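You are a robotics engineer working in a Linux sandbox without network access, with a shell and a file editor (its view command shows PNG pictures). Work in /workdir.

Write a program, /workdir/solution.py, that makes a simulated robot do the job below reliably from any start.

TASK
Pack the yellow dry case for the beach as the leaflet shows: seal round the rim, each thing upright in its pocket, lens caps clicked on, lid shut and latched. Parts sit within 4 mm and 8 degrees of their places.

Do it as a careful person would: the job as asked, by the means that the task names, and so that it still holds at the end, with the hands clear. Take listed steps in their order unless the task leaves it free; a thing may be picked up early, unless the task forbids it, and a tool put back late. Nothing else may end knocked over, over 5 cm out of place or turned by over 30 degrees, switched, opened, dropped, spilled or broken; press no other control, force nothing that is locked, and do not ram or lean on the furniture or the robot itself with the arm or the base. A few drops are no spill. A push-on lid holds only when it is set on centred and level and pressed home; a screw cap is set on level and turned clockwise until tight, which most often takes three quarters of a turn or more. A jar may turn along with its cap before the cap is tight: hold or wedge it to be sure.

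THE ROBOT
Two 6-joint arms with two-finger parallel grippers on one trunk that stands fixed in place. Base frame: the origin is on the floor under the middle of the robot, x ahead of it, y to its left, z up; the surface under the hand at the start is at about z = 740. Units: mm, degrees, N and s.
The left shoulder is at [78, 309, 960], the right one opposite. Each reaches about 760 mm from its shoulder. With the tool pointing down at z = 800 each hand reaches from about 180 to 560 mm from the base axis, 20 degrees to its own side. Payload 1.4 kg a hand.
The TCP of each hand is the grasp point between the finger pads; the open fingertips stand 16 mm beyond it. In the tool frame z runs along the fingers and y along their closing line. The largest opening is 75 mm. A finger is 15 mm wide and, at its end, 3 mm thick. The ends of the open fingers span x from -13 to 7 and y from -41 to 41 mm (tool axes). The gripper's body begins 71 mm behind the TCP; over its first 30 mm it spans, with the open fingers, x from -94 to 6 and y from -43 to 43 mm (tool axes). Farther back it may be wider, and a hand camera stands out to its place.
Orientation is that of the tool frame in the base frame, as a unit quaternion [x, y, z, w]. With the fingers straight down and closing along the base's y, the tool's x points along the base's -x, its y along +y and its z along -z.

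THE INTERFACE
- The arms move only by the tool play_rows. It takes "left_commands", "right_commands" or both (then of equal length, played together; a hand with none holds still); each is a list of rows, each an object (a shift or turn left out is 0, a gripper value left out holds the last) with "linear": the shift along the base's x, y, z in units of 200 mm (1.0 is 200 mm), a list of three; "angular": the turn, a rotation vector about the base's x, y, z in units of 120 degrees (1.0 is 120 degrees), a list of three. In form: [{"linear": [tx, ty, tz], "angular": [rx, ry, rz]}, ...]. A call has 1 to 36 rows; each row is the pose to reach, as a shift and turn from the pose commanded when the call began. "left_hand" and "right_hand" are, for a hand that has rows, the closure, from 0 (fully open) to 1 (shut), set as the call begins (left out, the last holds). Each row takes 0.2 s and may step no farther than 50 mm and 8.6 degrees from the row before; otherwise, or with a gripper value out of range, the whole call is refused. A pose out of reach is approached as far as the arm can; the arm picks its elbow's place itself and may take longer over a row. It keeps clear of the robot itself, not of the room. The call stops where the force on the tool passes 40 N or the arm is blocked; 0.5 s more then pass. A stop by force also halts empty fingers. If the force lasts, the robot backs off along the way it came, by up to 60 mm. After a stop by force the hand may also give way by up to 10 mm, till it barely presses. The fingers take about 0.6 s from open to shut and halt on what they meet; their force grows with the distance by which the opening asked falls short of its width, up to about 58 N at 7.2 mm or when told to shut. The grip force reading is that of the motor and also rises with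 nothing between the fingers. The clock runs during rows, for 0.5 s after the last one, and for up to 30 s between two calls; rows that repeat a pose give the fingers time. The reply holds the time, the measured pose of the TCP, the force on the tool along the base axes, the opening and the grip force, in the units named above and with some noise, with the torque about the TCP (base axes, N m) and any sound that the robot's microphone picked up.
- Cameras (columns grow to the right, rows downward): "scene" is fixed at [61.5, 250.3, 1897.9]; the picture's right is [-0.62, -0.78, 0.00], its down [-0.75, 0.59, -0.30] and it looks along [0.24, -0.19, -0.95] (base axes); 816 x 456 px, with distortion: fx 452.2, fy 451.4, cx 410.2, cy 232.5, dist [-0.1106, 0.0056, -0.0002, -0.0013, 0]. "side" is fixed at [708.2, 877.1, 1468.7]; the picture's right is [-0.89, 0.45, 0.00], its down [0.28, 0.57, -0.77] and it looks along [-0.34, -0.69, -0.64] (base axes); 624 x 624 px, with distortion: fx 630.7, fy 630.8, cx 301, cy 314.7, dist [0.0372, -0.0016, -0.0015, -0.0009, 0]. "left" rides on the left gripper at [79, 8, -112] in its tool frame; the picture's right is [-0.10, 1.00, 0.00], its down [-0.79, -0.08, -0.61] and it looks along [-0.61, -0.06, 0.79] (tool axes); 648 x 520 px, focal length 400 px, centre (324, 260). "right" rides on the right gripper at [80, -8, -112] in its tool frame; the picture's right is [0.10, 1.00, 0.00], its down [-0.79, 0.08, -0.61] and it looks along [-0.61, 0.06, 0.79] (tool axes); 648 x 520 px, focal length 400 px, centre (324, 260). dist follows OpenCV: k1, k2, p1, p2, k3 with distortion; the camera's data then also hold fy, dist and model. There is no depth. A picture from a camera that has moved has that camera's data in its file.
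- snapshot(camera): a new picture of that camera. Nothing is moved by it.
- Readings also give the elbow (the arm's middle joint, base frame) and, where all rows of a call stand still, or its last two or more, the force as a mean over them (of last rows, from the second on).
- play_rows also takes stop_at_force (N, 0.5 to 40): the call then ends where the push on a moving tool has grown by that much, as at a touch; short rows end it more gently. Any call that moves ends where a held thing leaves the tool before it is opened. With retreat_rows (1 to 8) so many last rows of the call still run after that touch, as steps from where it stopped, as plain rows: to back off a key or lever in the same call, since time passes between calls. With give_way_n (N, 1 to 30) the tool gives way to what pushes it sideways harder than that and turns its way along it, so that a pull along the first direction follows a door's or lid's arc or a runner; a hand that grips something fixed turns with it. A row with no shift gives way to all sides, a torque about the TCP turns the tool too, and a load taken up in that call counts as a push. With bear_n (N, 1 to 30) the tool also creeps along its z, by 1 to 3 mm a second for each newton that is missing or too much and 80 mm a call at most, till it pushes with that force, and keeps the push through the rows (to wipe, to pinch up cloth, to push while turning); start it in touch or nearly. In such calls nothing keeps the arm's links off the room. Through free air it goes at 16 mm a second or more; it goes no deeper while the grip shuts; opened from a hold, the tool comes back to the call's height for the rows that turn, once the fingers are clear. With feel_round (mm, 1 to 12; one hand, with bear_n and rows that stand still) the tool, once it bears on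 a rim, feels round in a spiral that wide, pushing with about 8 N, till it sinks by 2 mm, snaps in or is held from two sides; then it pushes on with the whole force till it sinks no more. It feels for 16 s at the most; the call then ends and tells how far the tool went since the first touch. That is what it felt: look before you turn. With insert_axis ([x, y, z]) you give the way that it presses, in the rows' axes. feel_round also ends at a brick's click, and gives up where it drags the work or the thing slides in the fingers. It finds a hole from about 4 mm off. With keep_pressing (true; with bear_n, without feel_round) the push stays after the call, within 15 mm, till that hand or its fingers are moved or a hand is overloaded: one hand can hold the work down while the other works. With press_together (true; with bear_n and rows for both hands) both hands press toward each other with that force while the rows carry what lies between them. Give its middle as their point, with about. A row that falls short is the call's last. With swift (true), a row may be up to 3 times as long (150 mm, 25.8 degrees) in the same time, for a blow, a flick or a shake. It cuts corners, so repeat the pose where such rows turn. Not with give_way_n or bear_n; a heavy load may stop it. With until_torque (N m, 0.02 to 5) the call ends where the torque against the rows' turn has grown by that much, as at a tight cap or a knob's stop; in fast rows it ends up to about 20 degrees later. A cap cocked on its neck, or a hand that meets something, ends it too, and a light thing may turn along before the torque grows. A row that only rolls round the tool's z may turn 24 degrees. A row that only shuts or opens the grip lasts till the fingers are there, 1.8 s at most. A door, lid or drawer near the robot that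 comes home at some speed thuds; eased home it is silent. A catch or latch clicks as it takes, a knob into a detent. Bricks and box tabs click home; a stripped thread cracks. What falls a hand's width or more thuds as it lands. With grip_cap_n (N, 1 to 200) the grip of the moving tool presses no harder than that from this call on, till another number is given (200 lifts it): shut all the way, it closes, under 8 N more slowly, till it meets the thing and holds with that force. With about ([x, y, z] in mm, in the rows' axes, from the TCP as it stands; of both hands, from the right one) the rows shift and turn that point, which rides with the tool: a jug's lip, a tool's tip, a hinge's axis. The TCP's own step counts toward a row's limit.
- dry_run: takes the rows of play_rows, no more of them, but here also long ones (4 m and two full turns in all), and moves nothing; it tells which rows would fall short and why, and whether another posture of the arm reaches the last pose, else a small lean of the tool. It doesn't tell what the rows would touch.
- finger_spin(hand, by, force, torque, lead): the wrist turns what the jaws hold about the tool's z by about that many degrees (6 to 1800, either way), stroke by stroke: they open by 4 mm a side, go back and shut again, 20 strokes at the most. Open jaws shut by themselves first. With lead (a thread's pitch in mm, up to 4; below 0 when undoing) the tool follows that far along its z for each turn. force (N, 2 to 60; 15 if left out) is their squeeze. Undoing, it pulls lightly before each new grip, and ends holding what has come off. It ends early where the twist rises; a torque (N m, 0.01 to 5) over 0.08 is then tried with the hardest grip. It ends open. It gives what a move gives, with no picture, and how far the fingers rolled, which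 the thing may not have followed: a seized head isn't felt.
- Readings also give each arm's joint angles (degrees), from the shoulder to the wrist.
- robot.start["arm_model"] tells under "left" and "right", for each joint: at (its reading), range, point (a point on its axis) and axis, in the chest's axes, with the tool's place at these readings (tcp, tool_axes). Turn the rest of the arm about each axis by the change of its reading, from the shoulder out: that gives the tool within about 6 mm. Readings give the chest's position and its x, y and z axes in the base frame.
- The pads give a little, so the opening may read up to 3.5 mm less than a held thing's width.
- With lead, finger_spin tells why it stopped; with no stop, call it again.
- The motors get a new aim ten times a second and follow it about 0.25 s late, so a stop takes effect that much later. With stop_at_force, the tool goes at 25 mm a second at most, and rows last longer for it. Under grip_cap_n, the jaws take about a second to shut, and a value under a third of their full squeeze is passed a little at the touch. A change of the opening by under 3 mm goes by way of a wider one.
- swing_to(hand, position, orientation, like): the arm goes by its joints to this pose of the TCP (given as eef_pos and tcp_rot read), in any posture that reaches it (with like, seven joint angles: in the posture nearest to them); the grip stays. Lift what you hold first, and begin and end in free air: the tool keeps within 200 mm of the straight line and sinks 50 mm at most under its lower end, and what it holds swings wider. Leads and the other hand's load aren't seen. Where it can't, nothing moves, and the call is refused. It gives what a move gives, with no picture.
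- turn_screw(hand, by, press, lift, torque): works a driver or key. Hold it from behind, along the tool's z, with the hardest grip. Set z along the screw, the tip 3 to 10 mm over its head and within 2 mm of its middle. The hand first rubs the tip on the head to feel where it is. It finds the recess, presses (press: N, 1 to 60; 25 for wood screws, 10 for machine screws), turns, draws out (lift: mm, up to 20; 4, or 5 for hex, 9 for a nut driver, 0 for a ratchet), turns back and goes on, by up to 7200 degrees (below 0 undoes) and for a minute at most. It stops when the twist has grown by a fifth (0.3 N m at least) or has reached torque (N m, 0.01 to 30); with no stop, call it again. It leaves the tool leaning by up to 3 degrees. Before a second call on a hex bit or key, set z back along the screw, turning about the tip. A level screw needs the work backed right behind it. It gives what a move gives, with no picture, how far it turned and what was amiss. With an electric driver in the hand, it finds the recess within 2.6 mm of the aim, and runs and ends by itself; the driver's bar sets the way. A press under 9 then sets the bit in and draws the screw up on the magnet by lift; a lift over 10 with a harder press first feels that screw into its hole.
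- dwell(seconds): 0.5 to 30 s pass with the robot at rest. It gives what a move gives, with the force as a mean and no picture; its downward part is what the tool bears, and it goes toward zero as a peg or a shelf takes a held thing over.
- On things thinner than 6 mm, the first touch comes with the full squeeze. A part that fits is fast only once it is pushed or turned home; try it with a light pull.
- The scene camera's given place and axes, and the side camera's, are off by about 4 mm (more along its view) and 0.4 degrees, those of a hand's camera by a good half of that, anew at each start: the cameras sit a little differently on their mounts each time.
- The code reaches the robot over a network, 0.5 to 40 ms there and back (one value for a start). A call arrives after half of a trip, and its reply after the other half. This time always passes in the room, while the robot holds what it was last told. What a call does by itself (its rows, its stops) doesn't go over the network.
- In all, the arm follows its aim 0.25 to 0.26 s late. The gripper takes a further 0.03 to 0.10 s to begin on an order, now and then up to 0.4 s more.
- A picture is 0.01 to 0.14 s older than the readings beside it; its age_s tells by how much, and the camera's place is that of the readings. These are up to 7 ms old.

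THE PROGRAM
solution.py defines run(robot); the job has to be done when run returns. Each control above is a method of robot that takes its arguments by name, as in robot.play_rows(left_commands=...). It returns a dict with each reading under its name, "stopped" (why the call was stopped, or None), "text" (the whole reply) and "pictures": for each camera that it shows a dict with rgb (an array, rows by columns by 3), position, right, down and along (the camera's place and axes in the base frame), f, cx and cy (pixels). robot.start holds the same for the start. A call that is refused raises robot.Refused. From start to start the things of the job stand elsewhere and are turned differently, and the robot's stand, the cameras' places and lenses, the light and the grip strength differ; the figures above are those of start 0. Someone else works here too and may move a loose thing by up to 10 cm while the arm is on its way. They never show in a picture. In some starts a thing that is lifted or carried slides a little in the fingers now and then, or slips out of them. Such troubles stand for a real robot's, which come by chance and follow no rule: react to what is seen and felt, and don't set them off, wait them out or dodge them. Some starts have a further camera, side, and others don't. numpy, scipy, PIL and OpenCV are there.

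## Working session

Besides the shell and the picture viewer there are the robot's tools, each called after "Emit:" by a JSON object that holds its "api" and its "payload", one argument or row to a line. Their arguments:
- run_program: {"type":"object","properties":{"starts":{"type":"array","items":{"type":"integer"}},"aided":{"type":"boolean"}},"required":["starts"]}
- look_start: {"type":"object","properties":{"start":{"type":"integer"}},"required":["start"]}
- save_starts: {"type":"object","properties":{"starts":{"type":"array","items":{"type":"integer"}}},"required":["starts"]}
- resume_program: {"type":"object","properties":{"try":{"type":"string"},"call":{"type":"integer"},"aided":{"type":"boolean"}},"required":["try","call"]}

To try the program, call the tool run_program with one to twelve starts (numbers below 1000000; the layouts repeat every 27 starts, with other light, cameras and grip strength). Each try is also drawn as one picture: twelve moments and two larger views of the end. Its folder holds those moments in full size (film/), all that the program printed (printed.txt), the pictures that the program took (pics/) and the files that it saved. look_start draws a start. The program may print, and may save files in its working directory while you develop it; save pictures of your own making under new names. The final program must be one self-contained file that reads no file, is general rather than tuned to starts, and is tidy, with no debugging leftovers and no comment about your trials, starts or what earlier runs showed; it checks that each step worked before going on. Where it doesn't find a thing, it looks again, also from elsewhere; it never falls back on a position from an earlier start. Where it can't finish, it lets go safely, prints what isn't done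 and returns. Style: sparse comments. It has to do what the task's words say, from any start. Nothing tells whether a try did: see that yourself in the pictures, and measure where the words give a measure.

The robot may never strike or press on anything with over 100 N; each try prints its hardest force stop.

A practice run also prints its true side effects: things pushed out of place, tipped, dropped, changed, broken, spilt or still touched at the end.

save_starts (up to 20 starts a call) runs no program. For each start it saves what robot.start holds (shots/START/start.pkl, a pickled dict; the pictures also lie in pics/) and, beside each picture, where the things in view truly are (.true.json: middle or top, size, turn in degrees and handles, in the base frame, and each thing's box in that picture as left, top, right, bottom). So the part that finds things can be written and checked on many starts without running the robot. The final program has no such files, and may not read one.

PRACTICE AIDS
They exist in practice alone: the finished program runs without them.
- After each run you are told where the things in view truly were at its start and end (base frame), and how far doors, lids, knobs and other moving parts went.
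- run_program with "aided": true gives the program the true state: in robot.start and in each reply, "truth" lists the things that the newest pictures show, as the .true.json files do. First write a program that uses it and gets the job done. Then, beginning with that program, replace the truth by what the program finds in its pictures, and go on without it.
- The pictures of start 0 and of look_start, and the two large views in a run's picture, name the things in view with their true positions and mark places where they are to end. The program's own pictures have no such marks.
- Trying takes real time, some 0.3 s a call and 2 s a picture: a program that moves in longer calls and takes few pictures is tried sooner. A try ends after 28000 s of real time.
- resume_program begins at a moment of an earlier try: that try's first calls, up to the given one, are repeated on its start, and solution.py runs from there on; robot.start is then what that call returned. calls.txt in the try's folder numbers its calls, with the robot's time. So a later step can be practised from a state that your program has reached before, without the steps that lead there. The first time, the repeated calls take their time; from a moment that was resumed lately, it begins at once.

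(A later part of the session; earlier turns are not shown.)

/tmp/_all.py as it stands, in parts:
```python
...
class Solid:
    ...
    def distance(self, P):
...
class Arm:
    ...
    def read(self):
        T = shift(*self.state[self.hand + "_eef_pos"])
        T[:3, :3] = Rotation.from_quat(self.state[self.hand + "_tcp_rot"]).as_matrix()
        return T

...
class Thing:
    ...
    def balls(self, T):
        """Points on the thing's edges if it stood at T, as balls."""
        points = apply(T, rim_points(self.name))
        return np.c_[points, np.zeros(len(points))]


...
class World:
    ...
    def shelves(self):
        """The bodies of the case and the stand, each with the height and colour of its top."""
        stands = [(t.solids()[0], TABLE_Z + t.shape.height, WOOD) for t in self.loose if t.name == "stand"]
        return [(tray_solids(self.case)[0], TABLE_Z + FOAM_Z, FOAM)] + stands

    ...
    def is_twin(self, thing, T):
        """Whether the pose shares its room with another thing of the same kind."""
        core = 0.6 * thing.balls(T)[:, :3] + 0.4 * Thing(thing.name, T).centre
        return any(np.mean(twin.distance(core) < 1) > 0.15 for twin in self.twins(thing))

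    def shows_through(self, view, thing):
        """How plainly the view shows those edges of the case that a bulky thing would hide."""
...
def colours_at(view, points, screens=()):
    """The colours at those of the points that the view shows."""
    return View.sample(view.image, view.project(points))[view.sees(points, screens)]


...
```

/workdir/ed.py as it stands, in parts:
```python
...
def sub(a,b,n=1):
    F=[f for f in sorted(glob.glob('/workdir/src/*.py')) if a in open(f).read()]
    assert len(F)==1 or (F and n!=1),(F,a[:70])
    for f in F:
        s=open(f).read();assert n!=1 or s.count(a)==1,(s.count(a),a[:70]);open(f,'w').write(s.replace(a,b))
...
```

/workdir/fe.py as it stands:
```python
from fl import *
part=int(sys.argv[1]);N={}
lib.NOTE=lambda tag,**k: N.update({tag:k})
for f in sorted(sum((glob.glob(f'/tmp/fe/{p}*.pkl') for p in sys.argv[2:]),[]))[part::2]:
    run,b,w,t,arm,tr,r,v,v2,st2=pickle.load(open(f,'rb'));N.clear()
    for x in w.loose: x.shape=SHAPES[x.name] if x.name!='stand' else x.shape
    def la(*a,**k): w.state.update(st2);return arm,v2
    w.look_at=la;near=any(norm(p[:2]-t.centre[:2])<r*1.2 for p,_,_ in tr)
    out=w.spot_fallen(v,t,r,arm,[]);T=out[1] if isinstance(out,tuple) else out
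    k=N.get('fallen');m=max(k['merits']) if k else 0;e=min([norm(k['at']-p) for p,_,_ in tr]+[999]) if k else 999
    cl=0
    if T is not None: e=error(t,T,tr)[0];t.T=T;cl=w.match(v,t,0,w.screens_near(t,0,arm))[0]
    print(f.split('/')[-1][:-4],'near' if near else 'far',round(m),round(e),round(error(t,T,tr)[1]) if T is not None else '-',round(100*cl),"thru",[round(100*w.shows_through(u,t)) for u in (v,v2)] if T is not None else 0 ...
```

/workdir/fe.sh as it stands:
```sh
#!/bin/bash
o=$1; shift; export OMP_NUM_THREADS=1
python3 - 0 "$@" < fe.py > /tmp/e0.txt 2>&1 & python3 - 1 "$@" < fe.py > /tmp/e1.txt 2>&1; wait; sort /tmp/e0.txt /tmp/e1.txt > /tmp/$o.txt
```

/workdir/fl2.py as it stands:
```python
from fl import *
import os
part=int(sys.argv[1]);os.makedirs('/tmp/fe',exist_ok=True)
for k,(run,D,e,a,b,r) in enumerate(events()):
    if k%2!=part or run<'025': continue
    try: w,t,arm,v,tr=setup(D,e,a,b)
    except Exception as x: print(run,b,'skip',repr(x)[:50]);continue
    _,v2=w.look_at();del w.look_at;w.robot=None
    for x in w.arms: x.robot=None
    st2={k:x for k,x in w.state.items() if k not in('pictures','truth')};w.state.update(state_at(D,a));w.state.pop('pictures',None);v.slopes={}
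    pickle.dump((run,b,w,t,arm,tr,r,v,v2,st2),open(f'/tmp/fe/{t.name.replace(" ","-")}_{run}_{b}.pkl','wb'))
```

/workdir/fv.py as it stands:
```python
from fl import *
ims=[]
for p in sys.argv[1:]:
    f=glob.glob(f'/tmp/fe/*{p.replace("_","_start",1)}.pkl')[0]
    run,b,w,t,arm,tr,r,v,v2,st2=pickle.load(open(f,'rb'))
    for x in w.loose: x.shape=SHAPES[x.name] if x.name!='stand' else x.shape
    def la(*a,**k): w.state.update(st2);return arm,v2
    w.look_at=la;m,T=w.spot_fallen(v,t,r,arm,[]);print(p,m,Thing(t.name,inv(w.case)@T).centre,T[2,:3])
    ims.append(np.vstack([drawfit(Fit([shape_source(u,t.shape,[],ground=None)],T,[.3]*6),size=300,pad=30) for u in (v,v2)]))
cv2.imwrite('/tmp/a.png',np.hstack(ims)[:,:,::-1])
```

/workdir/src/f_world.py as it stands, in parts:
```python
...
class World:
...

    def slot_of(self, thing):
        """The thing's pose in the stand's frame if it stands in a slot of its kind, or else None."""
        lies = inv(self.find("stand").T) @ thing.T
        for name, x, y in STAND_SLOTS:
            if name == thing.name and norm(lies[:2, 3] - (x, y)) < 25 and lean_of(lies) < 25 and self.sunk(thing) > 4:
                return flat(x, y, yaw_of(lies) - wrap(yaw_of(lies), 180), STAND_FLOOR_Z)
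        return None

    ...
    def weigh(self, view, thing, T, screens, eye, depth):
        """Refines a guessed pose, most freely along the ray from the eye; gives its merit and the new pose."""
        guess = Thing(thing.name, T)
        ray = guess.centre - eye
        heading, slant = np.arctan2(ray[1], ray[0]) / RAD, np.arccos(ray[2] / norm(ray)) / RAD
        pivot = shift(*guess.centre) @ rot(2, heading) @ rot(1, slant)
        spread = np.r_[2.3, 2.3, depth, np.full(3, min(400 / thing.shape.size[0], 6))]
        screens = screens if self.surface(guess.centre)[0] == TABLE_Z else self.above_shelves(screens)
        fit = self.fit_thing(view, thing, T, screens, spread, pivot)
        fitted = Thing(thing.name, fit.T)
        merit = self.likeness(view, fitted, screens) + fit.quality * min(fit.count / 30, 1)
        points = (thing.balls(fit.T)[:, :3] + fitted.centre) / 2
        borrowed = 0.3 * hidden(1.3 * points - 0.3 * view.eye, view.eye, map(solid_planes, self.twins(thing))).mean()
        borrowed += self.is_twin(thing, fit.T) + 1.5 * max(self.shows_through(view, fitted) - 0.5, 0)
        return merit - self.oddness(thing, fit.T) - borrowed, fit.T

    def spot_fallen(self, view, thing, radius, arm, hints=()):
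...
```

```bash
cd /workdir && sed -n 1,330p src/d_vision.py
```

```text
# ---------------------------------------------------------------- seeing

def nominal_mount(hand):
    s = SIGN[hand]
    T = shift(79.53, -7.8 * s, -111.87 - 0.44 * s)
    axes = [[0.0974 * s, -0.787, -0.6092], [0.9952, 0.077 * s, 0.0597 * s], [0, -0.6121, 0.7908]]
    T[:3, :3] = Rotation.from_matrix(axes).as_matrix()
    return T


def camera_pose(picture):
    T = shift(*picture["position"])
    T[:3, :3] = Rotation.from_matrix(np.array([picture[k] for k in ("right", "down", "along")]).T).as_matrix()
    return T


TONES = np.array([[1 / 3, 1 / 3, 1 / 3], [1.6, -1.6, 0], [0, -1.6, 1.6]], np.float32)


def finger_planes(opening, grow):
    pieces = []
    for side in (-1, 1):
        for pair in zip(FINGER, FINGER[1:]):
            points = [(x, side * (opening / 2 + y), z) for z, edge, t in pair for x in (edge, 6) for y in (0, t)]
            pieces.append(ConvexHull(points).equations - [0, 0, 0, grow])
    return pieces + [ConvexHull(block(52, 26 + opening / 2, -75, -52, at=(-44, 0))).equations,
                     ConvexHull(block(52, 45, -120, -62, at=(-44, 0))).equations]


def solid_planes(solid, grow=2.0):
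    a = np.arange(0, 360, 30 if solid.is_round else 90) * RAD
    normals = np.vstack([np.c_[np.cos(a), np.sin(a), 0 * a], [(0, 0, 1), (0, 0, -1)]])
    reach = norm(normals * solid.half, axis=1) + grow
    return np.c_[normals, -reach] @ inv(solid.T)


def hidden(points, eye, bodies):
    """Which points lie behind one of the convex bodies, each given by its planes."""
    out = np.zeros(len(points), bool)
    for planes in bodies:
        rate = planes[:, :3] @ (points - eye).T
        t = -(planes @ np.r_[eye, 1])[:, None] / np.where(abs(rate) < 1e-9, 1e-9, rate)
        out |= np.where(rate < -1e-9, t, 0).max(0) < np.where(rate < -1e-9, 1, np.minimum(t, 1)).min(0)
    return out


class View:
    """A picture, balanced on the table's grey, with the camera's pose as best known."""

    def __init__(self, picture, T, mount=None, opening=0.0):
        self.picture, self.T, self.mount = picture, T, mount
        rgb = picture["rgb"].astype(np.float32)
        self.size = np.array(rgb.shape[1::-1])
        self.fingers = [] if mount is None else [planes @ mount for planes in finger_planes(opening, 1.5)]
        self.image = rgb / self.grey(rgb, opening)
        self.tones = self.image @ TONES.T - np.float32([1, 0, 0])
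        self.slopes = {}

    def grey(self, rgb, opening):
        if self.mount is None:
            x, y = np.mgrid[330:660:10, -300:600:10].reshape(2, -1)
            seed = pixels = self.sample(rgb, self.project(np.c_[x, y, TABLE_Z + 0 * x]))
        else:
            spots = [(6, s * (opening / 2 + 4), z) for s in (-1, 1) for z in range(-45, -15)]
            seed = self.sample(rgb, self.project(apply(self.T @ inv(self.mount), spots)))
            pixels = rgb[:260:4, ::4].reshape(-1, 3)
        grey = np.median(seed, 0) + 1
        for width in (0.12, 0.07, 0.05):
            tint = np.log((pixels + 1) / grey)
            off = abs(tint - tint.mean(1)[:, None]).max(1)
            neutral = pixels[off <= max(width, np.percentile(off, 10))]
            level = neutral.sum(1)
            grey = np.median(neutral[level >= np.percentile(level, 35)], 0) + 1
        return grey

    @staticmethod
    def sample(image, uv, method=cv2.INTER_LINEAR):
        grid = uv.astype(np.float32).reshape(len(uv), -1, 2)
        out = cv2.remap(image, grid, None, method, borderMode=cv2.BORDER_REPLICATE)
        return out.reshape(uv.shape[:-1] + image.shape[2:])

    @property
    def eye(self):
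        return self.T[:3, 3]

    def project(self, points):
        p = self.picture
        P = (np.asarray(points, float) - self.eye) @ self.T[:3, :3]
        depth = np.maximum(P[..., 2], 5)
        x, y = P[..., 0] / depth, P[..., 1] / depth
        if "dist" in p:
            k1, k2, p1, p2, k3 = p["dist"]
            r = np.minimum(x * x + y * y, 2.5)
            d = 1 + r * (k1 + r * (k2 + r * k3))
            x, y = x * d + 2 * p1 * x * y + p2 * (r + 2 * x * x), y * d + p1 * (r + 2 * y * y) + 2 * p2 * x * y
        return np.stack([x * p["f"] + p["cx"], y * p.get("fy", p["f"]) + p["cy"]], -1) - 0.5

    def sees(self, points, solids=()):
        uv = self.project(points)
        seen = ((uv > 4) & (uv < self.size - 5)).all(1)
        back = inv(self.T)
        bodies = [planes @ back for planes in self.fingers] + [solid_planes(s) for s in solids]
        seen[seen] = ~hidden(points[seen], self.eye, bodies)
        return seen

    def slope(self, blur):
        if blur not in self.slopes:
            soft = cv2.GaussianBlur(self.tones, (0, 0), blur)
            self.slopes[blur] = [cv2.Sobel(soft, -1, *order, scale=0.31 * blur) for order in ((1, 0), (0, 1))]
        return self.slopes[blur]


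def table_front(view, solids):
    """An x just short of where the floor's colour gives way to the table's grey."""
    x, y = np.mgrid[140:480:5, -420:760:10]
    points = np.dstack([x, y, TABLE_Z + 0 * x]).reshape(-1, 3)
    tones = View.sample(cv2.blur(view.tones, (3, 3)), view.project(points))
    seen, warmth = view.sees(points, solids), (tones[:, 1] - tones[:, 2]) / (1.01 + tones[:, 0])
    usual = np.median(np.r_[0, warmth[seen & (points[:, 0] > 390)]])
    votes = np.where((abs(warmth - usual) < 0.16) & (abs(tones[:, 0]) < 0.45), 1, -1) * seen
    return x[np.cumsum(votes.reshape(x.shape).sum(1) + 10).argmin(), 0] - 15


def facing_parts(shape, T, eye):
    local_eye = apply(inv(T), eye)
    return [(apply(T, points), colour) for points, colour, side in shape.lit(T[2, :3])
            if side is None or (local_eye - points[0]) @ side > 0.15 * norm(local_eye - points[0])]


def edge_field(image, faint):
    """The direction of the edge at each pixel as a doubled angle, fading out where it is faint."""
    gx, gy = (cv2.Sobel(image, -1, *order) for order in ((1, 0), (0, 1)))
    xx, yy, xy = (np.einsum("ijk,ijk->ij", a, b) for a, b in ((gx, gx), (gy, gy), (gx, gy)))
    return np.dstack([xx - yy, 2 * xy]) / (xx + yy + np.float32(faint ** 2))[..., None]


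def search(view, shape, centre, radius, turns, grain, solids=(), z=TABLE_Z, ground=GREY, by_edges=False):
    """Matches the painted shape against the picture, laid flat; gives (score, pose), best first."""
    level = z + 0.8 * abs(turns[0][2, :3]) @ shape.size
    eye = view.eye

    def laid(points):
        return (eye[:2] + (points - eye)[:, :2] * ((eye[2] - level) / (eye[2] - points[:, 2:])) - centre) / grain

    drawings = [[(laid(points), colour) for points, colour in facing_parts(shape, shift(*centre, z) @ turn, eye)]
                for turn in turns]
    every = np.vstack([points for drawing in drawings for points, _ in drawing])
    low, high = np.floor(every.min(0)).astype(int) - 5, np.ceil(every.max(0)).astype(int) + 6
    if (high - low).max() > 400:
        return []
    n = int(radius / grain) + 1
    x, y = np.meshgrid(np.arange(low[0] - n, high[0] + n), np.arange(low[1] - n, high[1] + n))
    grid = np.dstack([x * grain + centre[0], y * grain + centre[1], level + 0 * x])
    sparse = grid[::2, ::2]
    seen = view.sees(sparse.reshape(-1, 3), solids).reshape(sparse.shape[:2]).astype(np.float32)
    seen = cv2.resize(seen, x.shape[::-1], interpolation=cv2.INTER_NEAREST)
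    base = TONES @ ground - [1, 0, 0]
    picture = view.sample(view.tones, view.project(grid)) - base.astype(np.float32)
    field = edge_field(cv2.GaussianBlur(picture, (0, 0), 0.7), 0.1) * seen[..., None]
    picture = cv2.GaussianBlur(picture * seen[..., None], (0, 0), 0.7)
    power, light = (picture ** 2).sum(2), picture[..., 0].copy()

    def match(a, b):
        return cv2.matchTemplate(a, b, cv2.TM_CCORR)

    scores = []
    for drawing in drawings:
        canvas = np.zeros((*(3 * (high - low))[::-1], 4), np.float32)
        for points, colour in drawing:
            hull = cv2.convexHull(np.round(((points - low) * 3 + 1) * 8).astype(np.int32))
            cv2.fillConvexPoly(canvas, hull, [*(TONES @ (colour - ground)).tolist(), 1.0], shift=3)
        canvas = cv2.resize(canvas, tuple(high - low), interpolation=cv2.INTER_AREA)
        window = cv2.dilate((canvas[..., 3] > 0).astype(np.float32), np.ones((7, 7)))
        model = cv2.GaussianBlur(canvas[..., :3].copy(), (0, 0), 1.0)
        model[..., 0] -= model[..., 0].sum() / window.sum() * 0.7
        model *= window[..., None]
        own = (model ** 2).sum(2)
        mean = match(light, window) / window.sum()
        shown = match(seen, own)
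        common = match(picture, model) - 0.7 * mean * model[..., 0].sum()
        spread = match(power, window) - 0.91 * mean ** 2 * window.sum()
        score = 2 * common / (spread + 0.75 * shown + 0.25 * own.sum())
        if by_edges:
            edges = edge_field(canvas * np.float32([1, 1, 1, 0.5]), 1.2)
            own = norm(edges, axis=2)
            score = (score + match(field, edges) / (0.75 * match(seen, own) + 0.25 * own.sum())) / 2
        scores.append(score)
    best, which = np.max(scores, 0), np.argmax(scores, 0)
    peaks = np.argwhere((best >= cv2.dilate(best, np.ones((7, 7)))) & (best > 0.25))
    corner = shift(*np.subtract(centre, n * grain), z)
    found = [(float(best[i, j]), corner @ shift(j * grain, i * grain) @ turns[which[i, j]]) for i, j in peaks]
    return sorted(found, key=lambda f: -f[0])[:6]


def turns_for(shape, grain, rest=np.eye(4)):
    step = np.clip(4.5 * grain / shape.size.max() / RAD, 3, 20)
    turn = shape.turn if abs(rest[2, 2]) > 0.99 else 360
    return rot(2, np.linspace(0, turn, int(turn / step) + 1, endpoint=False)) @ rest


def sweep(view, shape, low, high, cell, turns, grain, solids):
    """Searches a rectangle of the table, cell by cell, as perspective changes the shape's look."""
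    low, span = np.array(low, float), np.subtract(high, low)
    count = np.ceil(span / cell).astype(int)
    size = span / count
    found = [f for index in np.ndindex(*count)
             for f in search(view, shape, low + size * index + size / 2, size.max() / 2 + grain, turns, grain, solids)]
    kept = []
    for score, T in sorted(found, key=lambda f: -f[0]):
        if (T[:2, 3] > low).all() and (T[:2, 3] < high).all() and all(norm(T[:2, 3] - K[:2, 3]) > 22 for _, K in kept):
            kept.append((score, T))
    return kept


# An edge sample is a row of: point, tangent, outward direction, change of colour going outward.
# A change of zero stands for any change.

def outline(view, shape, T, ground=GREY, spacing=4.0):
    """Edge samples, in the shape's frame, along the visible borders of its painted parts."""
    hulls = []
    for points, colour in facing_parts(shape, T, view.eye):
        uv = view.project(points)
        order = cv2.convexHull(uv.astype(np.float32), returnPoints=False)[:, 0]
        step = np.roll(uv[order], -1, 0) - uv[order]
        length = norm(step, axis=1) + 1e-9
        hulls.append((points[order], uv[order], step[:, ::-1] * [1, -1] / length[:, None], length, colour))
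    rows = [np.zeros((0, 12))]
    for k, (points, uv, normal, length, colour) in enumerate(hulls):
        if len(points) < 3:
            continue
        # The short ends of a thin outline are sampled more densely, or they would have no say.
        spread = 2 * normal.T @ (normal * length[:, None]) / length.sum() + 0.05 * np.eye(2)
        length = length * (normal @ inv(spread) * normal).sum(1) ** 0.6 + 1e-9
        ends = np.cumsum(length)
        along = np.arange(spacing / 2, ends[-1], max(spacing, ends[-1] / 250))
        i = np.searchsorted(ends, along)
        tangent = np.roll(points, -1, 0)[i] - points[i]
        P = points[i] + tangent * (1 - (ends[i] - along) / length[i])[:, None]
        spot = view.project(P)
        beyond, keep = np.tile(np.array(ground, float), (len(P), 1)), np.ones(len(P), bool)
        for j, (_, other, other_normal, _, other_colour) in enumerate(hulls):
            probe = spot + normal[i] * np.reshape([1.5] if j < k else [-1.5, 0.5], (-1, 1, 1))
            inside = ((probe @ other_normal.T - (other * other_normal).sum(1)) < 0).all(2).any(0)
            if j < k:
                beyond[inside] = other_colour
            elif j > k:
                keep &= ~inside
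        keep &= abs(beyond - colour).max(1) > 0.01
        outward = normal[i] @ view.T[:3, :2].T
        tangent /= norm(tangent, axis=1)[:, None] + 1e-9
        rows.append(np.c_[apply(inv(T), P), tangent @ T[:3, :3], outward @ T[:3, :3], beyond - colour][keep])
    return np.vstack(rows)


def rectangle_edges(at, half, z, change, spacing=3.0, corner=1.5):
    rows = []
    for axis, side in itertools.product((0, 1), (-1, 1)):
        out, along = side * np.eye(3)[axis], np.eye(3)[1 - axis]
        span = max(half[1 - axis] - corner, 0)
        rows += [[*(np.r_[at, z] + out * half[axis] + along * t), *along, *out, *change]
                 for t in np.linspace(-span, span, int(2 * span / spacing) + 1)]
    return np.array(rows)


def circle_edges(at, r, z, change, spacing=3.0):
    return np.array([[at[0] + r * np.cos(a), at[1] + r * np.sin(a), z, -np.sin(a), np.cos(a), 0,
                      np.cos(a), np.sin(a), 0, *change] for a in np.arange(0, 2 * np.pi, spacing / r)])


def pocket_edges(name, x, y, z, change):
    shape = SHAPES[name]
    half = shape.size[:2] / 2 + (0.87, 0.57 if name == "card" else 0.87)
    if shape.is_round:
        return circle_edges((x, y), half[0], z, change)
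    return rectangle_edges((x, y), half, z, change, *((1.2, 0.9) if name == "card" else ()))


def facing(eye, E):
    """How far outside of each edge the eye is, against its height above it."""
    return ((eye - E[:, :3]) * E[:, 6:9]).sum(1) / (eye[2] - E[:, 2])


def case_edges(eye, filled):
    """Edge samples of the open case as seen from a point in its frame."""
    def crossing(E, z):
        return E[:, :2] + (eye - E[:, :3])[:, :2] * ((z - E[:, 2:3]) / (eye[2] - E[:, 2:3]))

    def over_lip(E):
        return (abs(crossing(E, LIP_Z)) < np.subtract(LIP, 2)).all(1)

    def plain(E):
        return (E[:, 7] < 0.5) & (abs(abs(E[:, 0]) - LATCH_X) > 32)

    rows, sealed = [], PLACES[0] in filled
    for place in POCKETS:
        if place not in filled:
            name, x, y, floor = place
            E = pocket_edges(name, x, y, FOAM_Z, np.subtract(FOAM, POCKET_DARK) * [1.1, 0.95, 0.85])
            rows.append(E[over_lip(E)])
            E = pocket_edges(name, x, y, floor + 0.5, np.subtract(POCKET_DARK, POCKET_FLOOR))[::2]
            off = (crossing(E, FOAM_Z) - (x, y)) / np.maximum(SHAPES[name].size[:2] / 2 - 2, 1e-3)
            rows.append(E[over_lip(E) & (norm(off, 2 if SHAPES[name].is_round else np.inf, axis=1) < 1)])
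    E = rectangle_edges((0, 0), LIP, LIP_Z, np.subtract(YELLOW, FOAM), 5, 10)
    rows.append(E[facing(eye, E) > 0.03])
    E = rectangle_edges((0, 0), LIP, FOAM_Z, np.subtract(YELLOW, FOAM), 5, 10)
    rows.append(E[(facing(eye, E) < -0.2) & over_lip(E)])
    E = rectangle_edges((0, 0), BODY, 7.1, np.subtract(FOAM, YELLOW), 7, 16)
    rows.append(E[(facing(eye, E) > 0.1) & plain(E) & ((abs(E[:, 1]) > 45) | (not sealed))])
    if sealed:
        E = rectangle_edges((0, 0), np.subtract(LIP_OUTER, 0.3), LIP_Z, np.subtract(TEAL, YELLOW), 5, 12)
        rows.append(E[facing(eye, E) < -0.05])
    else:
        E = rectangle_edges((0, 0), BODY, LEDGE_Z - 1.2, np.subtract(GREY, YELLOW), 7, 16)
        rows.append(E[(facing(eye, E) < -0.03) & (facing(eye, E) > -0.45) & plain(E)])
    return np.vstack(rows)


def shut_case_edges(eye):
    """The same for the shut case, whose clear lid pales what lies under it."""
    pale = np.subtract(GREY, YELLOW)
    E = rectangle_edges((0, 0), (135, 92), 57, 0.3 * pale, 5, 12)
    rows = [E[facing(eye, E) < 0]]
    for z, side in ((56, -1), (48, 1)):
        E = rectangle_edges((0, -103), (22, 7.6), z, pale, 1.2, 2.5)
        rows.append(E[(side * facing(eye, E) > 0) & (E[:, 7] < 0.5)])
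    for z, side in ((48, -1), (LEDGE_Z, 1)):
        E = rectangle_edges((0, 0), (136, 93), z, side * np.subtract(YELLOW, TEAL), 5, 12)
        rows.append(E[(facing(eye, E) > 0.25) & (abs(E[:, 0]) > 95) & (abs(E[:, 1]) > 25)])
```

```bash
cd /workdir && sed -n 330,440p src/d_vision.py && cat fl.py && cat dev/fault.py && sed -n 1,200p lib.py | head -120
```

```text
        rows.append(E[(facing(eye, E) > 0.25) & (abs(E[:, 0]) > 95) & (abs(E[:, 1]) > 25)])
    for name, x, y, z in PLACES:
        if "cap" in name:
            rows += [circle_edges((x, y), SHAPES[name].size[0] / 2 - inset, z + 13, np.full(3, change), 8)
                     for inset, change in ((4.9, -0.3), (7.3, 0.3))]
    return np.vstack(rows)


class Sight:
    """Edge samples as one view shows them, and how they move with the pose's free terms."""

    def __init__(self, view, edges, T, pivot, basis):
        self.view = view
        P = apply(T, edges[:, :3])
        self.uv = view.project(P)
        tangent, outward = (view.project(P + 0.1 * edges[:, k:k + 3] @ T[:3, :3].T) - self.uv for k in (3, 6))
        self.tangent = tangent / (norm(tangent, axis=1)[:, None] + 1e-12)
        self.normal = self.tangent[:, ::-1] * [1, -1]
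        self.normal *= np.where((self.normal * outward).sum(1) < 0, -1, 1)[:, None]
        change = edges[:, 9:] @ TONES.T
        self.is_any = ~change.any(1)
        self.contrast = np.where(self.is_any, 0.15, norm(change, axis=1))
        self.change = (change / self.contrast[:, None]).astype(np.float32)
        self.flow = np.stack([view.project(apply(pivot @ exp6(b * 1e-3) @ inv(pivot), P)) - self.uv
                              for b in basis], -1) * 1e3
        self.rate = (self.flow * self.normal[..., None]).sum(1)

    def strength(self, slopes, pick=slice(None)):
        """The part of the slopes of colour that goes the expected way."""
        either = np.sqrt(np.einsum("...i,...i", slopes, slopes))
        return np.where(self.is_any[pick, None], either, (slopes @ self.change[pick, :, None])[..., 0])

    def support(self, trials, blur):
        """How well the picture's slopes agree with the edges, for each trial step."""
        pick = slice(None, None, len(self.uv) // 110 + 1)
        uv = self.uv[pick, None] + (self.flow[pick] @ trials.T).transpose(0, 2, 1)
        gx, gy = (View.sample(g, uv, cv2.INTER_NEAREST) for g in self.view.slope(blur))
        nx, ny = self.normal[pick].T[..., None, None].astype(np.float32)
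        across, along = self.strength(gx * nx + gy * ny, pick), self.strength(gx * ny - gy * nx, pick)
        faint = np.where(self.is_any[pick, None], 0.005, 0.02)
        return (across * abs(across) / (across ** 2 + along ** 2 + faint)).clip(-0.2).sum(0)

    def measure(self, reach):
        """Offset of the likeliest edge along each normal, and its weight."""
        k = np.arange(-reach - 1.5, reach + 1.51, 0.5)
        line = self.uv[:, None] + k[:, None] * self.normal[:, None]
        profile = sum(View.sample(self.view.tones, line + a * self.tangent[:, None], cv2.INTER_CUBIC)
                      for a in (-1.2, 0, 1.2)) / 3
        slope = self.strength(profile[:, 4:] - profile[:, :-4])
        before, at, after, k = slope[:, :-2], slope[:, 1:-1], slope[:, 2:], k[3:-3]
        peak = np.maximum(at, 0) * (at > before) * (at >= after)
        best = np.arange(len(peak)), (np.sqrt(peak) * np.exp(-0.5 * (k / reach) ** 2)).argmax(1)
        fine = np.clip((before - after)[best] / ((before - 2 * at + after)[best] - 1e-6), -1, 1) / 4
        return k[best[1]] + fine, np.clip(peak[best] / (0.05 + 0.18 * self.contrast) - 0.15, 0, 1)


class Fit:
    """Fits a pose to edges in one or more views.

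    Each source is (view, frame, edges); the model stands at frame @ T, and edges(view, frame @ T)
    gives its visible samples. T may shift and turn in the pivot's frame with the given spreads.
    """

    def __init__(self, sources, T, spread, pivot=None):
        self.sources, self.start, self.pivot = sources, T, T if pivot is None else pivot
        self.basis = np.diag(np.array(spread, float))
        self.T, self.quality, self.count, self.step, self.information = T, 0.0, 0, np.zeros(6), np.eye(6)
        sights = self.sights(self.step)
        if sum(len(s.uv) for s in sights) < 12:
            return
        results = [self.polish(step) for step in self.explore(sights)]
        _, self.quality, self.count, self.step, self.information = max(results, key=lambda r: r[0])
        self.T = self.pose(self.step)

    def pose(self, step):
        return self.pivot @ exp6(step @ self.basis) @ inv(self.pivot) @ self.start

    @property
    def covariance(self):
        return self.basis @ inv(self.information) @ self.basis

    def sights(self, step):
        T = self.pose(step)
        pivot = T @ inv(self.start) @ self.pivot
        seen = [(view, edges(view, frame @ T), frame) for view, frame, edges in self.sources]
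        return [Sight(view, E, frame @ T, frame @ pivot, self.basis) for view, E, frame in seen if len(E)]

    @staticmethod
    def explore(sights):
        """Random search from coarse to fine; gives up to three different promising steps."""
        rng = np.random.default_rng(0)
        rate = np.vstack([s.rate for s in sights])
        metric = rate.T @ rate / len(rate)
        reach = np.sqrt(np.trace(metric))
        trials = np.vstack([np.zeros(6), rng.normal(size=(4000 if reach > 8 else 1200, 6)) * 1.15])
        for blur in (6.0, 4.0, 2.5, 2.5, 1.5, 1.5):
            if blur > max(reach / 2.5, 1.5):
                continue
            score = sum(s.support(trials, blur) for s in sights) - 0.25 * (trials ** 2).sum(1)
            elite = []
            for step in trials[np.argsort(-score)[:150]]:
                if len(elite) < 8 and all((step - e) @ metric @ (step - e) > blur ** 2 for e in elite):
                    elite.append(step)
            scatter = np.linalg.cholesky(inv(metric / (0.45 * blur) ** 2 + 2 * np.eye(6)))
            trials = np.vstack([elite, np.repeat(elite, 150, 0) + rng.normal(size=(150 * len(elite), 6)) @ scatter.T])
        return elite[:3]

    def polish(self, step):
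        result = (-np.inf, 0.0, 0, step, np.eye(6))
        for reach in (6, 4, 3):
            sights = self.sights(step)
from lib import *
import lib,collections
def events():
    for d in sorted(glob.glob('/workdir/runs/0*/o.txt')):
        if ' fallen ' not in open(d).read(): continue
        run=d.split('/')[-2]
        try: D=loadrun(run)
        except Exception as e: continue
        S=[n for n,c in snaps(D) if c!='scene'];cnt=collections.Counter()
        for i,e in enumerate(D['log']):
            if e.get('tag')!='fallen': continue
            b=e['n'];a=max(k for k in S if k<b);key=(e['name'],*np.round(np.array(e['at'])[:2]/40))
            cnt[key]+=1
            if cnt[key]>2: continue
            r=[x['radius'] for x in D['log'][:i] if x.get('tag')=='spot' and x['n']==a and x['name']==e['name'] and x['radius']]
            yield run,D,e,a,b,(r or [50])[0]
def setup(D,e,a,b):
    w=restore(D,a)
    if len(w.arms[0].errors)!=12: w=recal(D,w)
    tr=[(np.array(x['centre']),x.get('tilt',0),x['yaw']) for n in (a,b) for x in D['calls'][n]['reply'].get('truth',[]) if NM.get(x['name'])==e['name']]
    c=[t for t in w.loose if t.name==e['name']]
    t=max(c,key=lambda t:min([norm(t.centre-p) for p,_,_ in tr]+[30])-norm(t.centre-e['at'])/100)
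    tr=[x for x in tr if all(norm(o.centre-x[0])>9 for o in w.loose+w.packed() if o.name==t.name and o is not t)]
    arm,v=viewat(D,w,a);ray=v.T[:3,:3]@(0,-.28,.96);z=755
    for _ in range(2): pt=v.eye+ray*(z-v.eye[2])/ray[2];z=w.surface(pt)[0]+12
    t.T=flat(*pt[:2],0,max(pt[2]-t.shape.height/2,740));w.follow_case(arm,v,t)
    w.look_at=lambda *a,**k: viewat(D,w,b)
    return w,t,arm,v,tr
def error(t,T,tr):
    return min([(norm(Thing(t.name,T).centre-p),min(abs(lean_of(T)-l),abs(180-lean_of(T)-l))) for p,l,y in tr]+[(999,0)])

# dev only: lets chosen things fall while they are carried
_travel=Arm.travel;_play=Arm.play;FAULT=dict(arm=None,todo=False)
def travel(self,T,solids,opening=None,load=None,pace=40):
    if load is not None and FAULT['todo']: FAULT.update(arm=self,todo=False)
    return _travel(self,T,solids,opening,load,pace)
def play(self,aims,opening=None,**o):
    if FAULT['arm'] is not self: return _play(self,aims,opening,**o)
    FAULT['arm']=None;k=int(RNG.uniform(0,.95)*len(aims));NOTE('FAULT',k=k,of=len(aims))
    if k: _play(self,aims[:k])
    _play(self,(aims[k:k+3]+aims[-1:]*3)[:3],self.opening+4);_play(self,[self.command]*3,0)
    return 'the held thing left the tool'
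Arm.travel,Arm.play=travel,play
def finish(world):
    global RNG
    RNG=np.random.default_rng(int(abs(world.robot.start['left_eef_pos'][0])*100)+SEED)
    pick=RNG.choice(14,NFAULT,replace=False,p=np.array(WEIGHT)/sum(WEIGHT))
    for k,place in enumerate(PLACES):
        if place not in world.filled:
            FAULT['todo']=k in pick
            try: pack(world, place)
            except Setback as t:
                NOTE("SKIP",why=str(t)); print("SKIP",t)
                return
    shut_lid(world)
    for side in (-1, 1): shut_latch(world, side)
    print("done")
_lp=World.likely_places
World.likely_places=lambda s,t:itertools.islice(_lp(s,t),9 if t.is_sure else 99)
SEED,NFAULT,WEIGHT=2,3,[1,1,1,1,1,1,.7,1,1.2,1.4,1,1,1,1]
import glob,pickle,time,sys,json
_src=''.join(open(f).read() for f in sorted(glob.glob('/workdir/src/*.py')))
open('/tmp/_all.py','w').write(_src)
exec(compile(_src,'/tmp/_all.py','exec'))
from mont import *
from lsd import truth
np.set_printoptions(precision=2,suppress=True,linewidth=170)
NM={'wide lens':'wide lens','macro lens':'macro lens','large lens cap':'large cap','small lens cap':'small cap','orange power bank':'power bank','spare phone':'phone','spare battery':'battery','silica gel canister':'canister','pocket card reader':'card reader','camera card':'card','case seal':'seal','dry case':'case','slotted block':'stand'}
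def tT(t): return flat(*t['centre'][:2],t['yaw'],t['foot_top_z'][0])
def shot(s): return pickle.load(open(f'/workdir/shots/{s}/start.pkl','rb'))
def drawfit(f,k=0,size=330,pad=14):
    v=f.sources[k][0];ss=[s for s in f.sights(f.step) if s.view is v]
    if not ss: return cv2.resize(gam(v.picture['rgb']),(size,size))
    s=ss[0];o,w=s.measure(3);lo,hi=s.uv.min(0)-pad,s.uv.max(0)+pad;z=size/(hi-lo).max();c=(lo+hi)/2
    A=np.array([[-z,0,size/2+z*c[0]],[0,-z,size/2+z*c[1]]]);im=cv2.warpAffine(gam(v.picture['rgb'],.65),A,(size,size),flags=cv2.INTER_CUBIC)
    for u,e,ww in zip(s.uv@A[:,:2].T+A[:,2],o,w): cv2.circle(im,tuple((u*8).round().astype(int)),6,(0,255,0) if abs(e)<.8 and ww>.3 else (255,0,0),-1,cv2.LINE_AA,3)
    return im
def loadrun(name):
    d=(glob.glob(f'/workdir/runs/{name}') or sorted(glob.glob(f'/workdir/runs/{name}*')))[-1];D=pickle.load(open(d+'/log.pkl','rb'));D['dir']=d;D['calls']={e['n']:e for e in D['log'] if 'call' in e}
    return D
def getpic(D,n):
    if 'files' not in D:
        F=sorted((f for f in glob.glob(D['dir']+'/pics/*.png') if not f.split('/')[-1].startswith('000_')),key=lambda f:int(f.split('/')[-1].split('_')[0]))
        N=[k for k,e in D['calls'].items() if e.get('reply',{}).get('pictures')];D['files']=dict(zip(N[::-1],F[::-1]))
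    c,p=list(D['calls'][n]['reply']['pictures'].items())[0]
    return dict(p,rgb=cv2.imread(D['files'][n])[:,:,::-1].copy())
class Replay:
    """feeds recorded replies back in order"""
    class Refused(Exception): pass
    class End(BaseException): pass
    def __init__(s,D,upto=10**9): s.D=D;s.start=D['start'];s.n=0;s.upto=upto;s.log=[]
    def note(s,*a,**k): pass
    def __getattr__(s,name):
        def f(**k):
            s.n+=1;e=s.D['calls'].get(s.n)
            if e is None or s.n>s.upto or e['call']!=name: raise s.End(s.n,name)
            r=dict(e['reply'])
            if r.get('pictures'): r['pictures']={list(r['pictures'])[0]:getpic(s.D,s.n)}
            return r
        return f
def state_at(D,n):
    while n>0 and 'left_eef_pos' not in D['calls'][n].get('reply',{}): n-=1
    return D['calls'][n]['reply'] if n else D['start']
def snaps(D): return [(n,e['args']['camera']) for n,e in D['calls'].items() if e['call']=='snapshot']
def NOTE(*a,**k): pass
def restore(D,n=10**9):
    d=[e for e in D['log'] if e.get('world') and e['n']<=n][-1]['world'];w=World(Replay(D))
    for k,v in d.items():
        if k not in('robot','scene','state','arms','loose'): setattr(w,k,v)
    for a,x in zip(w.arms,d['arms']): vars(a).update(x)
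    w.loose=[Thing(*t) for t in d['loose']]
    return w
def viewat(D,w,n):
    w.state.update(state_at(D,n));a=w.arms[D['calls'][n]['args']['camera']=='right'];return a,a.view_of(getpic(D,n))
def recal(D,w):
    """new-model calibration for an old run"""
    class F: covariance=np.zeros((6,6))
    name,before,case,ev=[r for r in pickle.load(open('/tmp/kal.pkl','rb')) if D['dir'].endswith(r[0])][0]
    u=World(Replay(D));u.case=flat(*before[:2,3],yaw_of(before))
    for kind,h,read,seen,z in ev:
        if kind=='c':
            a=u.arms[h=='right'];v=F();v.read=read;v.T=a.true(read)@a.mount;f=F();f.T=a.true(read)@seen;u.correct(a,v,f)
    for a,b in zip(w.arms,u.arms): a.errors=b.errors
    w.case,w.covariance=u.case,u.covariance
    return w
def choose(w,place):
    th=[t for t in w.loose if t.name==place[0]];return choose_holds(w,th,place),th[0]
```

```bash
cd /workdir && python3 - solution.py < final.py; sed -i "s/run<'025'/run<sys.argv[2]/" fl2.py && export OMP_NUM_THREADS=1 && (timeout 500 python3 - 0 040 < fl2.py > /tmp/o0.txt 2>&1 & timeout 500 python3 - 1 040 < fl2.py > /tmp/o1.txt 2>&1; wait); cat /tmp/o0.txt /tmp/o1.txt | head; ls /tmp/fe | grep -E "_04[01]_" | tr '\n' ' '; ls /tmp/fe | wc -l
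```

```text
unused {'__init__', 'run', '_'}
undefined set()
2815 lines; over 120: 0
battery_041_start1023_338.pkl battery_041_start1025_371.pkl battery_041_start1026_301.pkl battery_041_start1026_352.pkl battery_041_start1028_344.pkl battery_041_start1028_350.pkl battery_041_start1030_560.pkl battery_041_start1031_299.pkl battery_041_start1031_306.pkl battery_041_start1031_311.pkl battery_041_start1033_351.pkl battery_041_start1034_342.pkl canister_041_start1031_392.pkl card-reader_041_start1023_491.pkl card-reader_041_start1028_434.pkl card_041_start1025_548.pkl card_041_start1028_506.pkl card_041_start1029_492.pkl card_041_start1029_513.pkl card_041_start1034_536.pkl card_041_start1035_537.pkl large-cap_041_start1026_145.pkl large-cap_041_start1034_183.pkl phone_041_start1029_291.pkl phone_041_start1030_277.pkl phone_041_start1030_298.pkl phone_041_start1030_485.pkl phone_041_start1030_495.pkl phone_041_start1030_500.pkl phone_041_start1030_509.pkl power-bank_041_start1029_227.pkl seal_041_start1024_104.pkl seal_041_start1027_121.pkl wide-lens_041_start1023_120.pkl wide-lens_041_start1025_119.pkl wide-lens_041_start1028_104.pkl wide-lens_041_start1033_93.pkl 214
```

```bash
cd /workdir && ./fe.sh b41 card_041 phone_041 && cat /tmp/b41.txt && python3 - 041_1029_492 041_1029_513 041_1030_277 041_1030_298 < fv.py
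```

```text
card_041_start1025_548 near 312 0 0 133 thru [0, 0]
card_041_start1028_506 near 282 1 0 114 thru [0, 0]
card_041_start1029_492 far 249 142 2 0 thru [0, 0]
card_041_start1029_513 near 233 233 0 120 thru [0, 0]
card_041_start1034_536 near 325 0 0 143 thru [0, 0]
card_041_start1035_537 near 253 1 0 154 thru [0, 0]
phone_041_start1029_291 near 257 1 0 150 thru [0, 0]
phone_041_start1030_277 near 202 97 5 0 thru [0, 0]
phone_041_start1030_298 near 224 117 4 0 thru [0, 0]
phone_041_start1030_485 far 118 521 3 0 thru [0, 0]
phone_041_start1030_495 far 0 999 - 0 thru 0
phone_041_start1030_500 far 172 167 70 102 thru [0, 0]
phone_041_start1030_509 near 236 5 1 117 thru [0, 0]
041_1029_492 2.494444852130934 [ 217.11 -216.96   14.88] [ 0.95  0.31 -0.03]
041_1029_513 2.334997980447604 [ 255.51 -307.92   30.  ] [ 1.  0. -0.]
041_1030_277 2.0163704861187295 [298.72  84.69  46.69] [ 0.04 -0.09  0.99]
041_1030_298 2.244307796582613 [318.47  85.22  53.66] [-0.05 -0.1   0.99]
```

View /tmp/a.png

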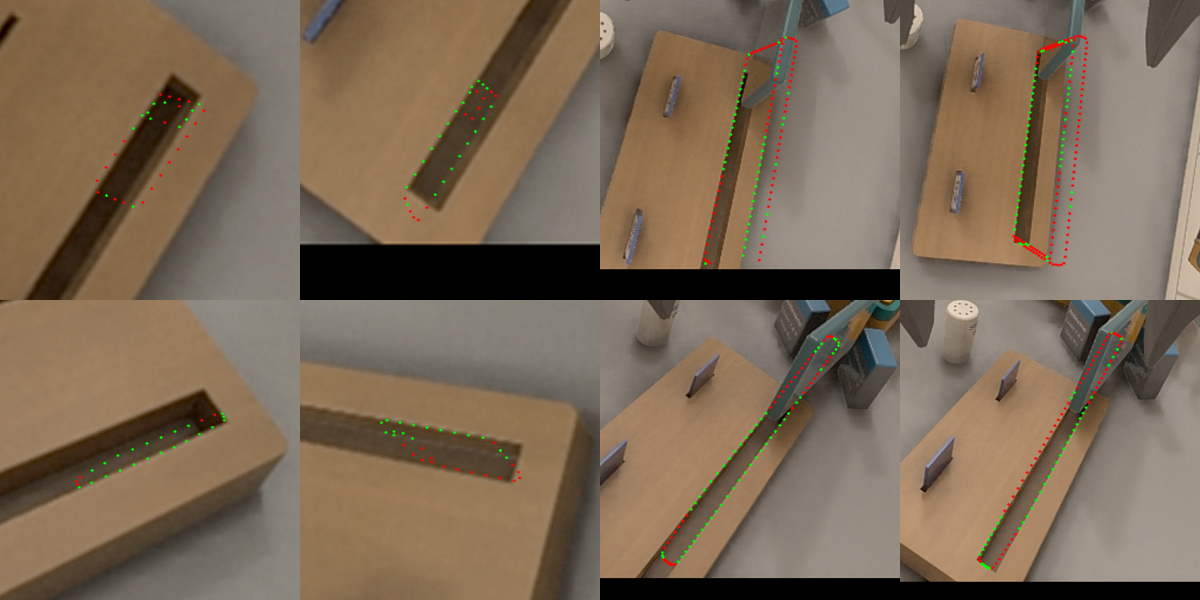

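```bash
cd /workdir && cat ed.py | head -30 && python3 - <<'E'
exec(open('ed.py').read())
sub('''    def slot_of(self, thing):''','''    def wood_share(self, view, thing):
        """How much of the thing's silhouette has the colour of the stand."""
        points = np.vstack([k * thing.balls(thing.T)[:, :3] + (1 - k) * thing.centre for k in (0.2, 0.5, 0.8)])
        r, g, b = colours_at(view, points).T
        return np.sum((g > 0.3) & (1.12 * g < r) & (r < 1.6 * g) & (g > 1.15 * b)) / len(points)

    def slot_of(self, thing):''')
E
sed -i 's/"thru",\[round(100\*w.shows_through(u,t))/"wood",[round(100*w.wood_share(u,t))/' fe.py; time ./fe.sh b42 card_ phone_ ; cat /tmp/b42.txt
```

```text
import glob
def sub(a,b,n=1):
    F=[f for f in sorted(glob.glob('/workdir/src/*.py')) if a in open(f).read()]
    assert len(F)==1 or (F and n!=1),(F,a[:70])
    for f in F:
        s=open(f).read();assert n!=1 or s.count(a)==1,(s.count(a),a[:70]);open(f,'w').write(s.replace(a,b))
def redef(name,new):
    """replaces a whole def/class, named by its first line's start"""
    F=[f for f in sorted(glob.glob('/workdir/src/*.py')) if '\n'+name in open(f).read()];assert len(F)==1,(F,name)
    L=open(F[0]).read().split('\n');I=[k for k,l in enumerate(L) if l.startswith(name)];assert len(I)==1,name
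    i=I[0];ind=len(name)-len(name.lstrip());j=i+1
    while j<len(L) and (not L[j].strip() or len(L[j])-len(L[j].lstrip())>ind): j+=1
    while not L[j-1].strip(): j-=1
    if not new: i-=1 if ind else 2
    open(F[0],'w').write('\n'.join(L[:i]+(new.strip('\n').split('\n') if new else [])+L[j:]))
Still running in the background as job /tmp/bash_jobs.1000/d483cca6529d (pid 17078).
```

```bash
sleep 60; cat /tmp/e0.txt /tmp/e1.txt | sort; ls /tmp/fe | grep -cE "^(card_|phone_)"
```

```text
card_025_start27_585 near 301 1 0 139 wood [4, 12]
card_025_start27_595 near 301 1 0 137 wood [4, 8]
card_025_start40_624 near 287 0 0 143 wood [12, 8]
card_025_start45_546 near 368 5 0 176 wood [0, 0]
card_027_start24_417 near 247 2 4 144 wood [0, 0]
card_027_start24_590 near 242 4 1 115 wood [0, 4]
card_027_start26_469 near 222 14 0 122 wood [0, 0]
card_027_start26_481 near 224 14 0 121 wood [0, 0]
card_027_start5_1003 far 219 278 90 112 wood [0, 0]
card_027_start5_1007 far 113 129 0 0 wood [12, 0]
card_027_start5_1011 far 0 999 - 0 wood 0
card_027_start5_1022 far 181 680 90 0 wood [0, 0]
card_027_start5_1026 far 159 913 90 0 wood [0, 4]
card_027_start5_1033 near 250 5 2 0 wood [19, 19]
card_027_start5_717 near 228 22 0 162 wood [8, 44]
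card_027_start5_722 far 195 233 90 105 wood [0, 0]
card_027_start5_732 far 165 451 90 0 wood [0, 0]
card_027_start5_736 far 164 450 4 108 wood [0, 0]
card_027_start5_741 near 221 53 87 0 wood [58, 0]
card_027_start5_820 near 185 29 0 159 wood [17, 100]
card_027_start5_825 far 188 237 81 101 wood [0, 0]
card_027_start5_833 far 169 450 90 105 wood [0, 0]
card_027_start5_838 near 284 8 90 144 wood [19, 25]
card_027_start5_880 near 222 33 6 142 wood [94, 33]
card_027_start5_932 near 255 104 90 0 wood [10, 12]
card_027_start5_951 near 190 103 90 0 wood [81, 100]
card_027_start5_956 far 200 236 90 0 wood [0, 0]
card_027_start5_964 far 184 449 0 0 wood [0, 0]
card_027_start5_968 far 194 445 90 0 wood [0, 0]
card_027_start5_973 near 163 48 90 106 wood [0, 42]
card_027_start5_978 far 109 433 90 106 wood [0, 0]
card_027_start5_982 far 0 999 - 0 wood 0
card_027_start5_990 far 121 413 0 105 wood [0, 0]
card_027_start5_998 far 179 449 13 110 wood [0, 0]
card_028_start5_824 near 203 56 5 186 wood [12, 0]
card_028_start5_829 near 298 3 0 131 wood [8, 4]
card_028_start5_850 near 308 2 0 137 wood [10, 6]
card_037_start198_470 near 291 2 6 0 wood [17, 25]
card_037_start198_485 near 273 2 6 0 wood [12, 23]
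card_038_start224_494 near 281 0 0 113 wood [4, 8]
card_038_start226_511 near 263 1 0 116 wood [4, 10]
card_038_start226_574 near 322 2 0 151 wood [8, 6]
card_041_start1025_548 near 312 0 0 133 wood [4, 0]
card_041_start1028_506 near 282 1 0 114 wood [4, 8]
card_041_start1029_492 far 249 142 2 0 wood [23, 83]
card_041_start1029_513 near 233 233 0 120 wood [12, 92]
card_041_start1034_536 near 325 0 0 143 wood [19, 0]
card_041_start1035_537 near 253 1 0 154 wood [4, 0]
phone_025_start32_246 near 305 7 7 169 wood [30, 0]
phone_025_start32_264 near 309 5 8 167 wood [31, 0]
phone_025_start32_319 near 188 19 0 140 wood [0, 1]
phone_025_start42_360 near 355 1 1 180 wood [0, 0]
phone_028_start5_316 near 272 6 0 155 wood [9, 60]
phone_028_start5_329 near 214 23 3 157 wood [1, 6]
phone_028_start5_333 near 240 12 11 101 wood [17, 0]
phone_028_start5_346 near 163 62 5 113 wood [3, 0]
phone_028_start5_351 far 151 437 79 0 wood [0, 0]
phone_028_start5_372 near 0 999 - 0 wood 0
phone_028_start5_376 near 320 3 1 168 wood [9, 0]
phone_028_start5_393 near 255 4 1 142 wood [6, 0]
phone_028_start5_406 near 176 73 1 139 wood [3, 7]
phone_028_start5_428 far 132 249 78 0 wood [1, 0]
phone_035_start59_287 near 313 3 0 154 wood [0, 0]
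phone_038_start217_259 near 280 2 1 122 wood [0, 0]
phone_038_start220_229 far 221 256 0 0 wood [62, 83]
84
```

```bash
cd /workdir && sleep 100; kill -- -$(cat /tmp/bash_jobs.1000/d483cca6529d/pid) 2>/dev/null; cat /tmp/e0.txt /tmp/e1.txt | sort | tail -18; python3 - <<'E'
exec(open('ed.py').read())
sub('''        borrowed += self.is_twin(thing, fit.T) + 1.5 * max(self.shows_through(view, fitted) - 0.5, 0)
''','''        borrowed += self.is_twin(thing, fit.T) + 1.5 * max(self.shows_through(view, fitted) - 0.5, 0)
        borrowed += 1.5 * max(self.wood_share(view, fitted) - 0.35, 0)
''')
sub('''        """How much of the thing's silhouette has the colour of the stand."""
''','''        """How much of the silhouette of a thing at the stand has the stand's colour."""
        if all(body.distance(thing.centre) > 30 for body, _, _ in self.shelves()[1:]):
            return 0
''')
E
time ./fe.sh b43 card_041_start1029 phone_041_start1030_2 phone_038_start220_229 card_027_start5_8 card_037; cat /tmp/b43.txt
```

```text
phone_028_start5_376 near 320 3 1 168 wood [9, 0]
phone_028_start5_393 near 255 4 1 142 wood [6, 0]
phone_028_start5_406 near 176 73 1 139 wood [3, 7]
phone_028_start5_428 far 132 249 78 0 wood [1, 0]
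phone_035_start59_287 near 313 3 0 154 wood [0, 0]
phone_038_start217_245 near 278 2 1 121 wood [0, 0]
phone_038_start217_259 near 280 2 1 122 wood [0, 0]
phone_038_start220_224 near 186 1 1 131 wood [2, 32]
phone_038_start220_229 far 221 256 0 0 wood [62, 83]
phone_038_start220_244 far 225 257 0 127 wood [60, 81]
phone_038_start222_234 near 252 8 21 125 wood [9, 1]
phone_038_start228_257 near 234 3 1 146 wood [0, 0]
phone_038_start228_265 near 231 3 1 145 wood [0, 0]
phone_038_start231_264 near 304 4 0 147 wood [0, 0]
phone_038_start233_249 near 191 10 2 158 wood [5, 42]
phone_038_start233_254 far 209 243 12 128 wood [9, 94]
phone_038_start233_259 near 204 16 3 143 wood [0, 0]
phone_038_start233_268 far 232 237 15 121 wood [63, 85]
card_027_start5_820 near 156 37 88 127 wood [0, 0]
card_027_start5_825 far 188 237 81 101 wood [0, 0]
card_027_start5_833 far 169 450 90 105 wood [0, 0]
card_027_start5_838 near 284 8 90 144 wood [19, 25]
card_027_start5_880 near 222 33 6 142 wood [94, 33]
card_037_start198_470 near 291 2 6 0 wood [17, 25]
card_037_start198_485 near 251 2 6 0 wood [12, 23]
card_041_start1029_492 far 236 159 1 113 wood [23, 2]
card_041_start1029_513 near 181 143 1 115 wood [4, 56]
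phone_038_start220_229 far 196 275 16 0 wood [0, 0]
phone_041_start1030_277 near 190 97 5 0 wood [70, 43]
phone_041_start1030_298 near 224 117 4 0 wood [0, 0]
real	2m9.188s
user	4m5.287s
sys	0m1.101s
```

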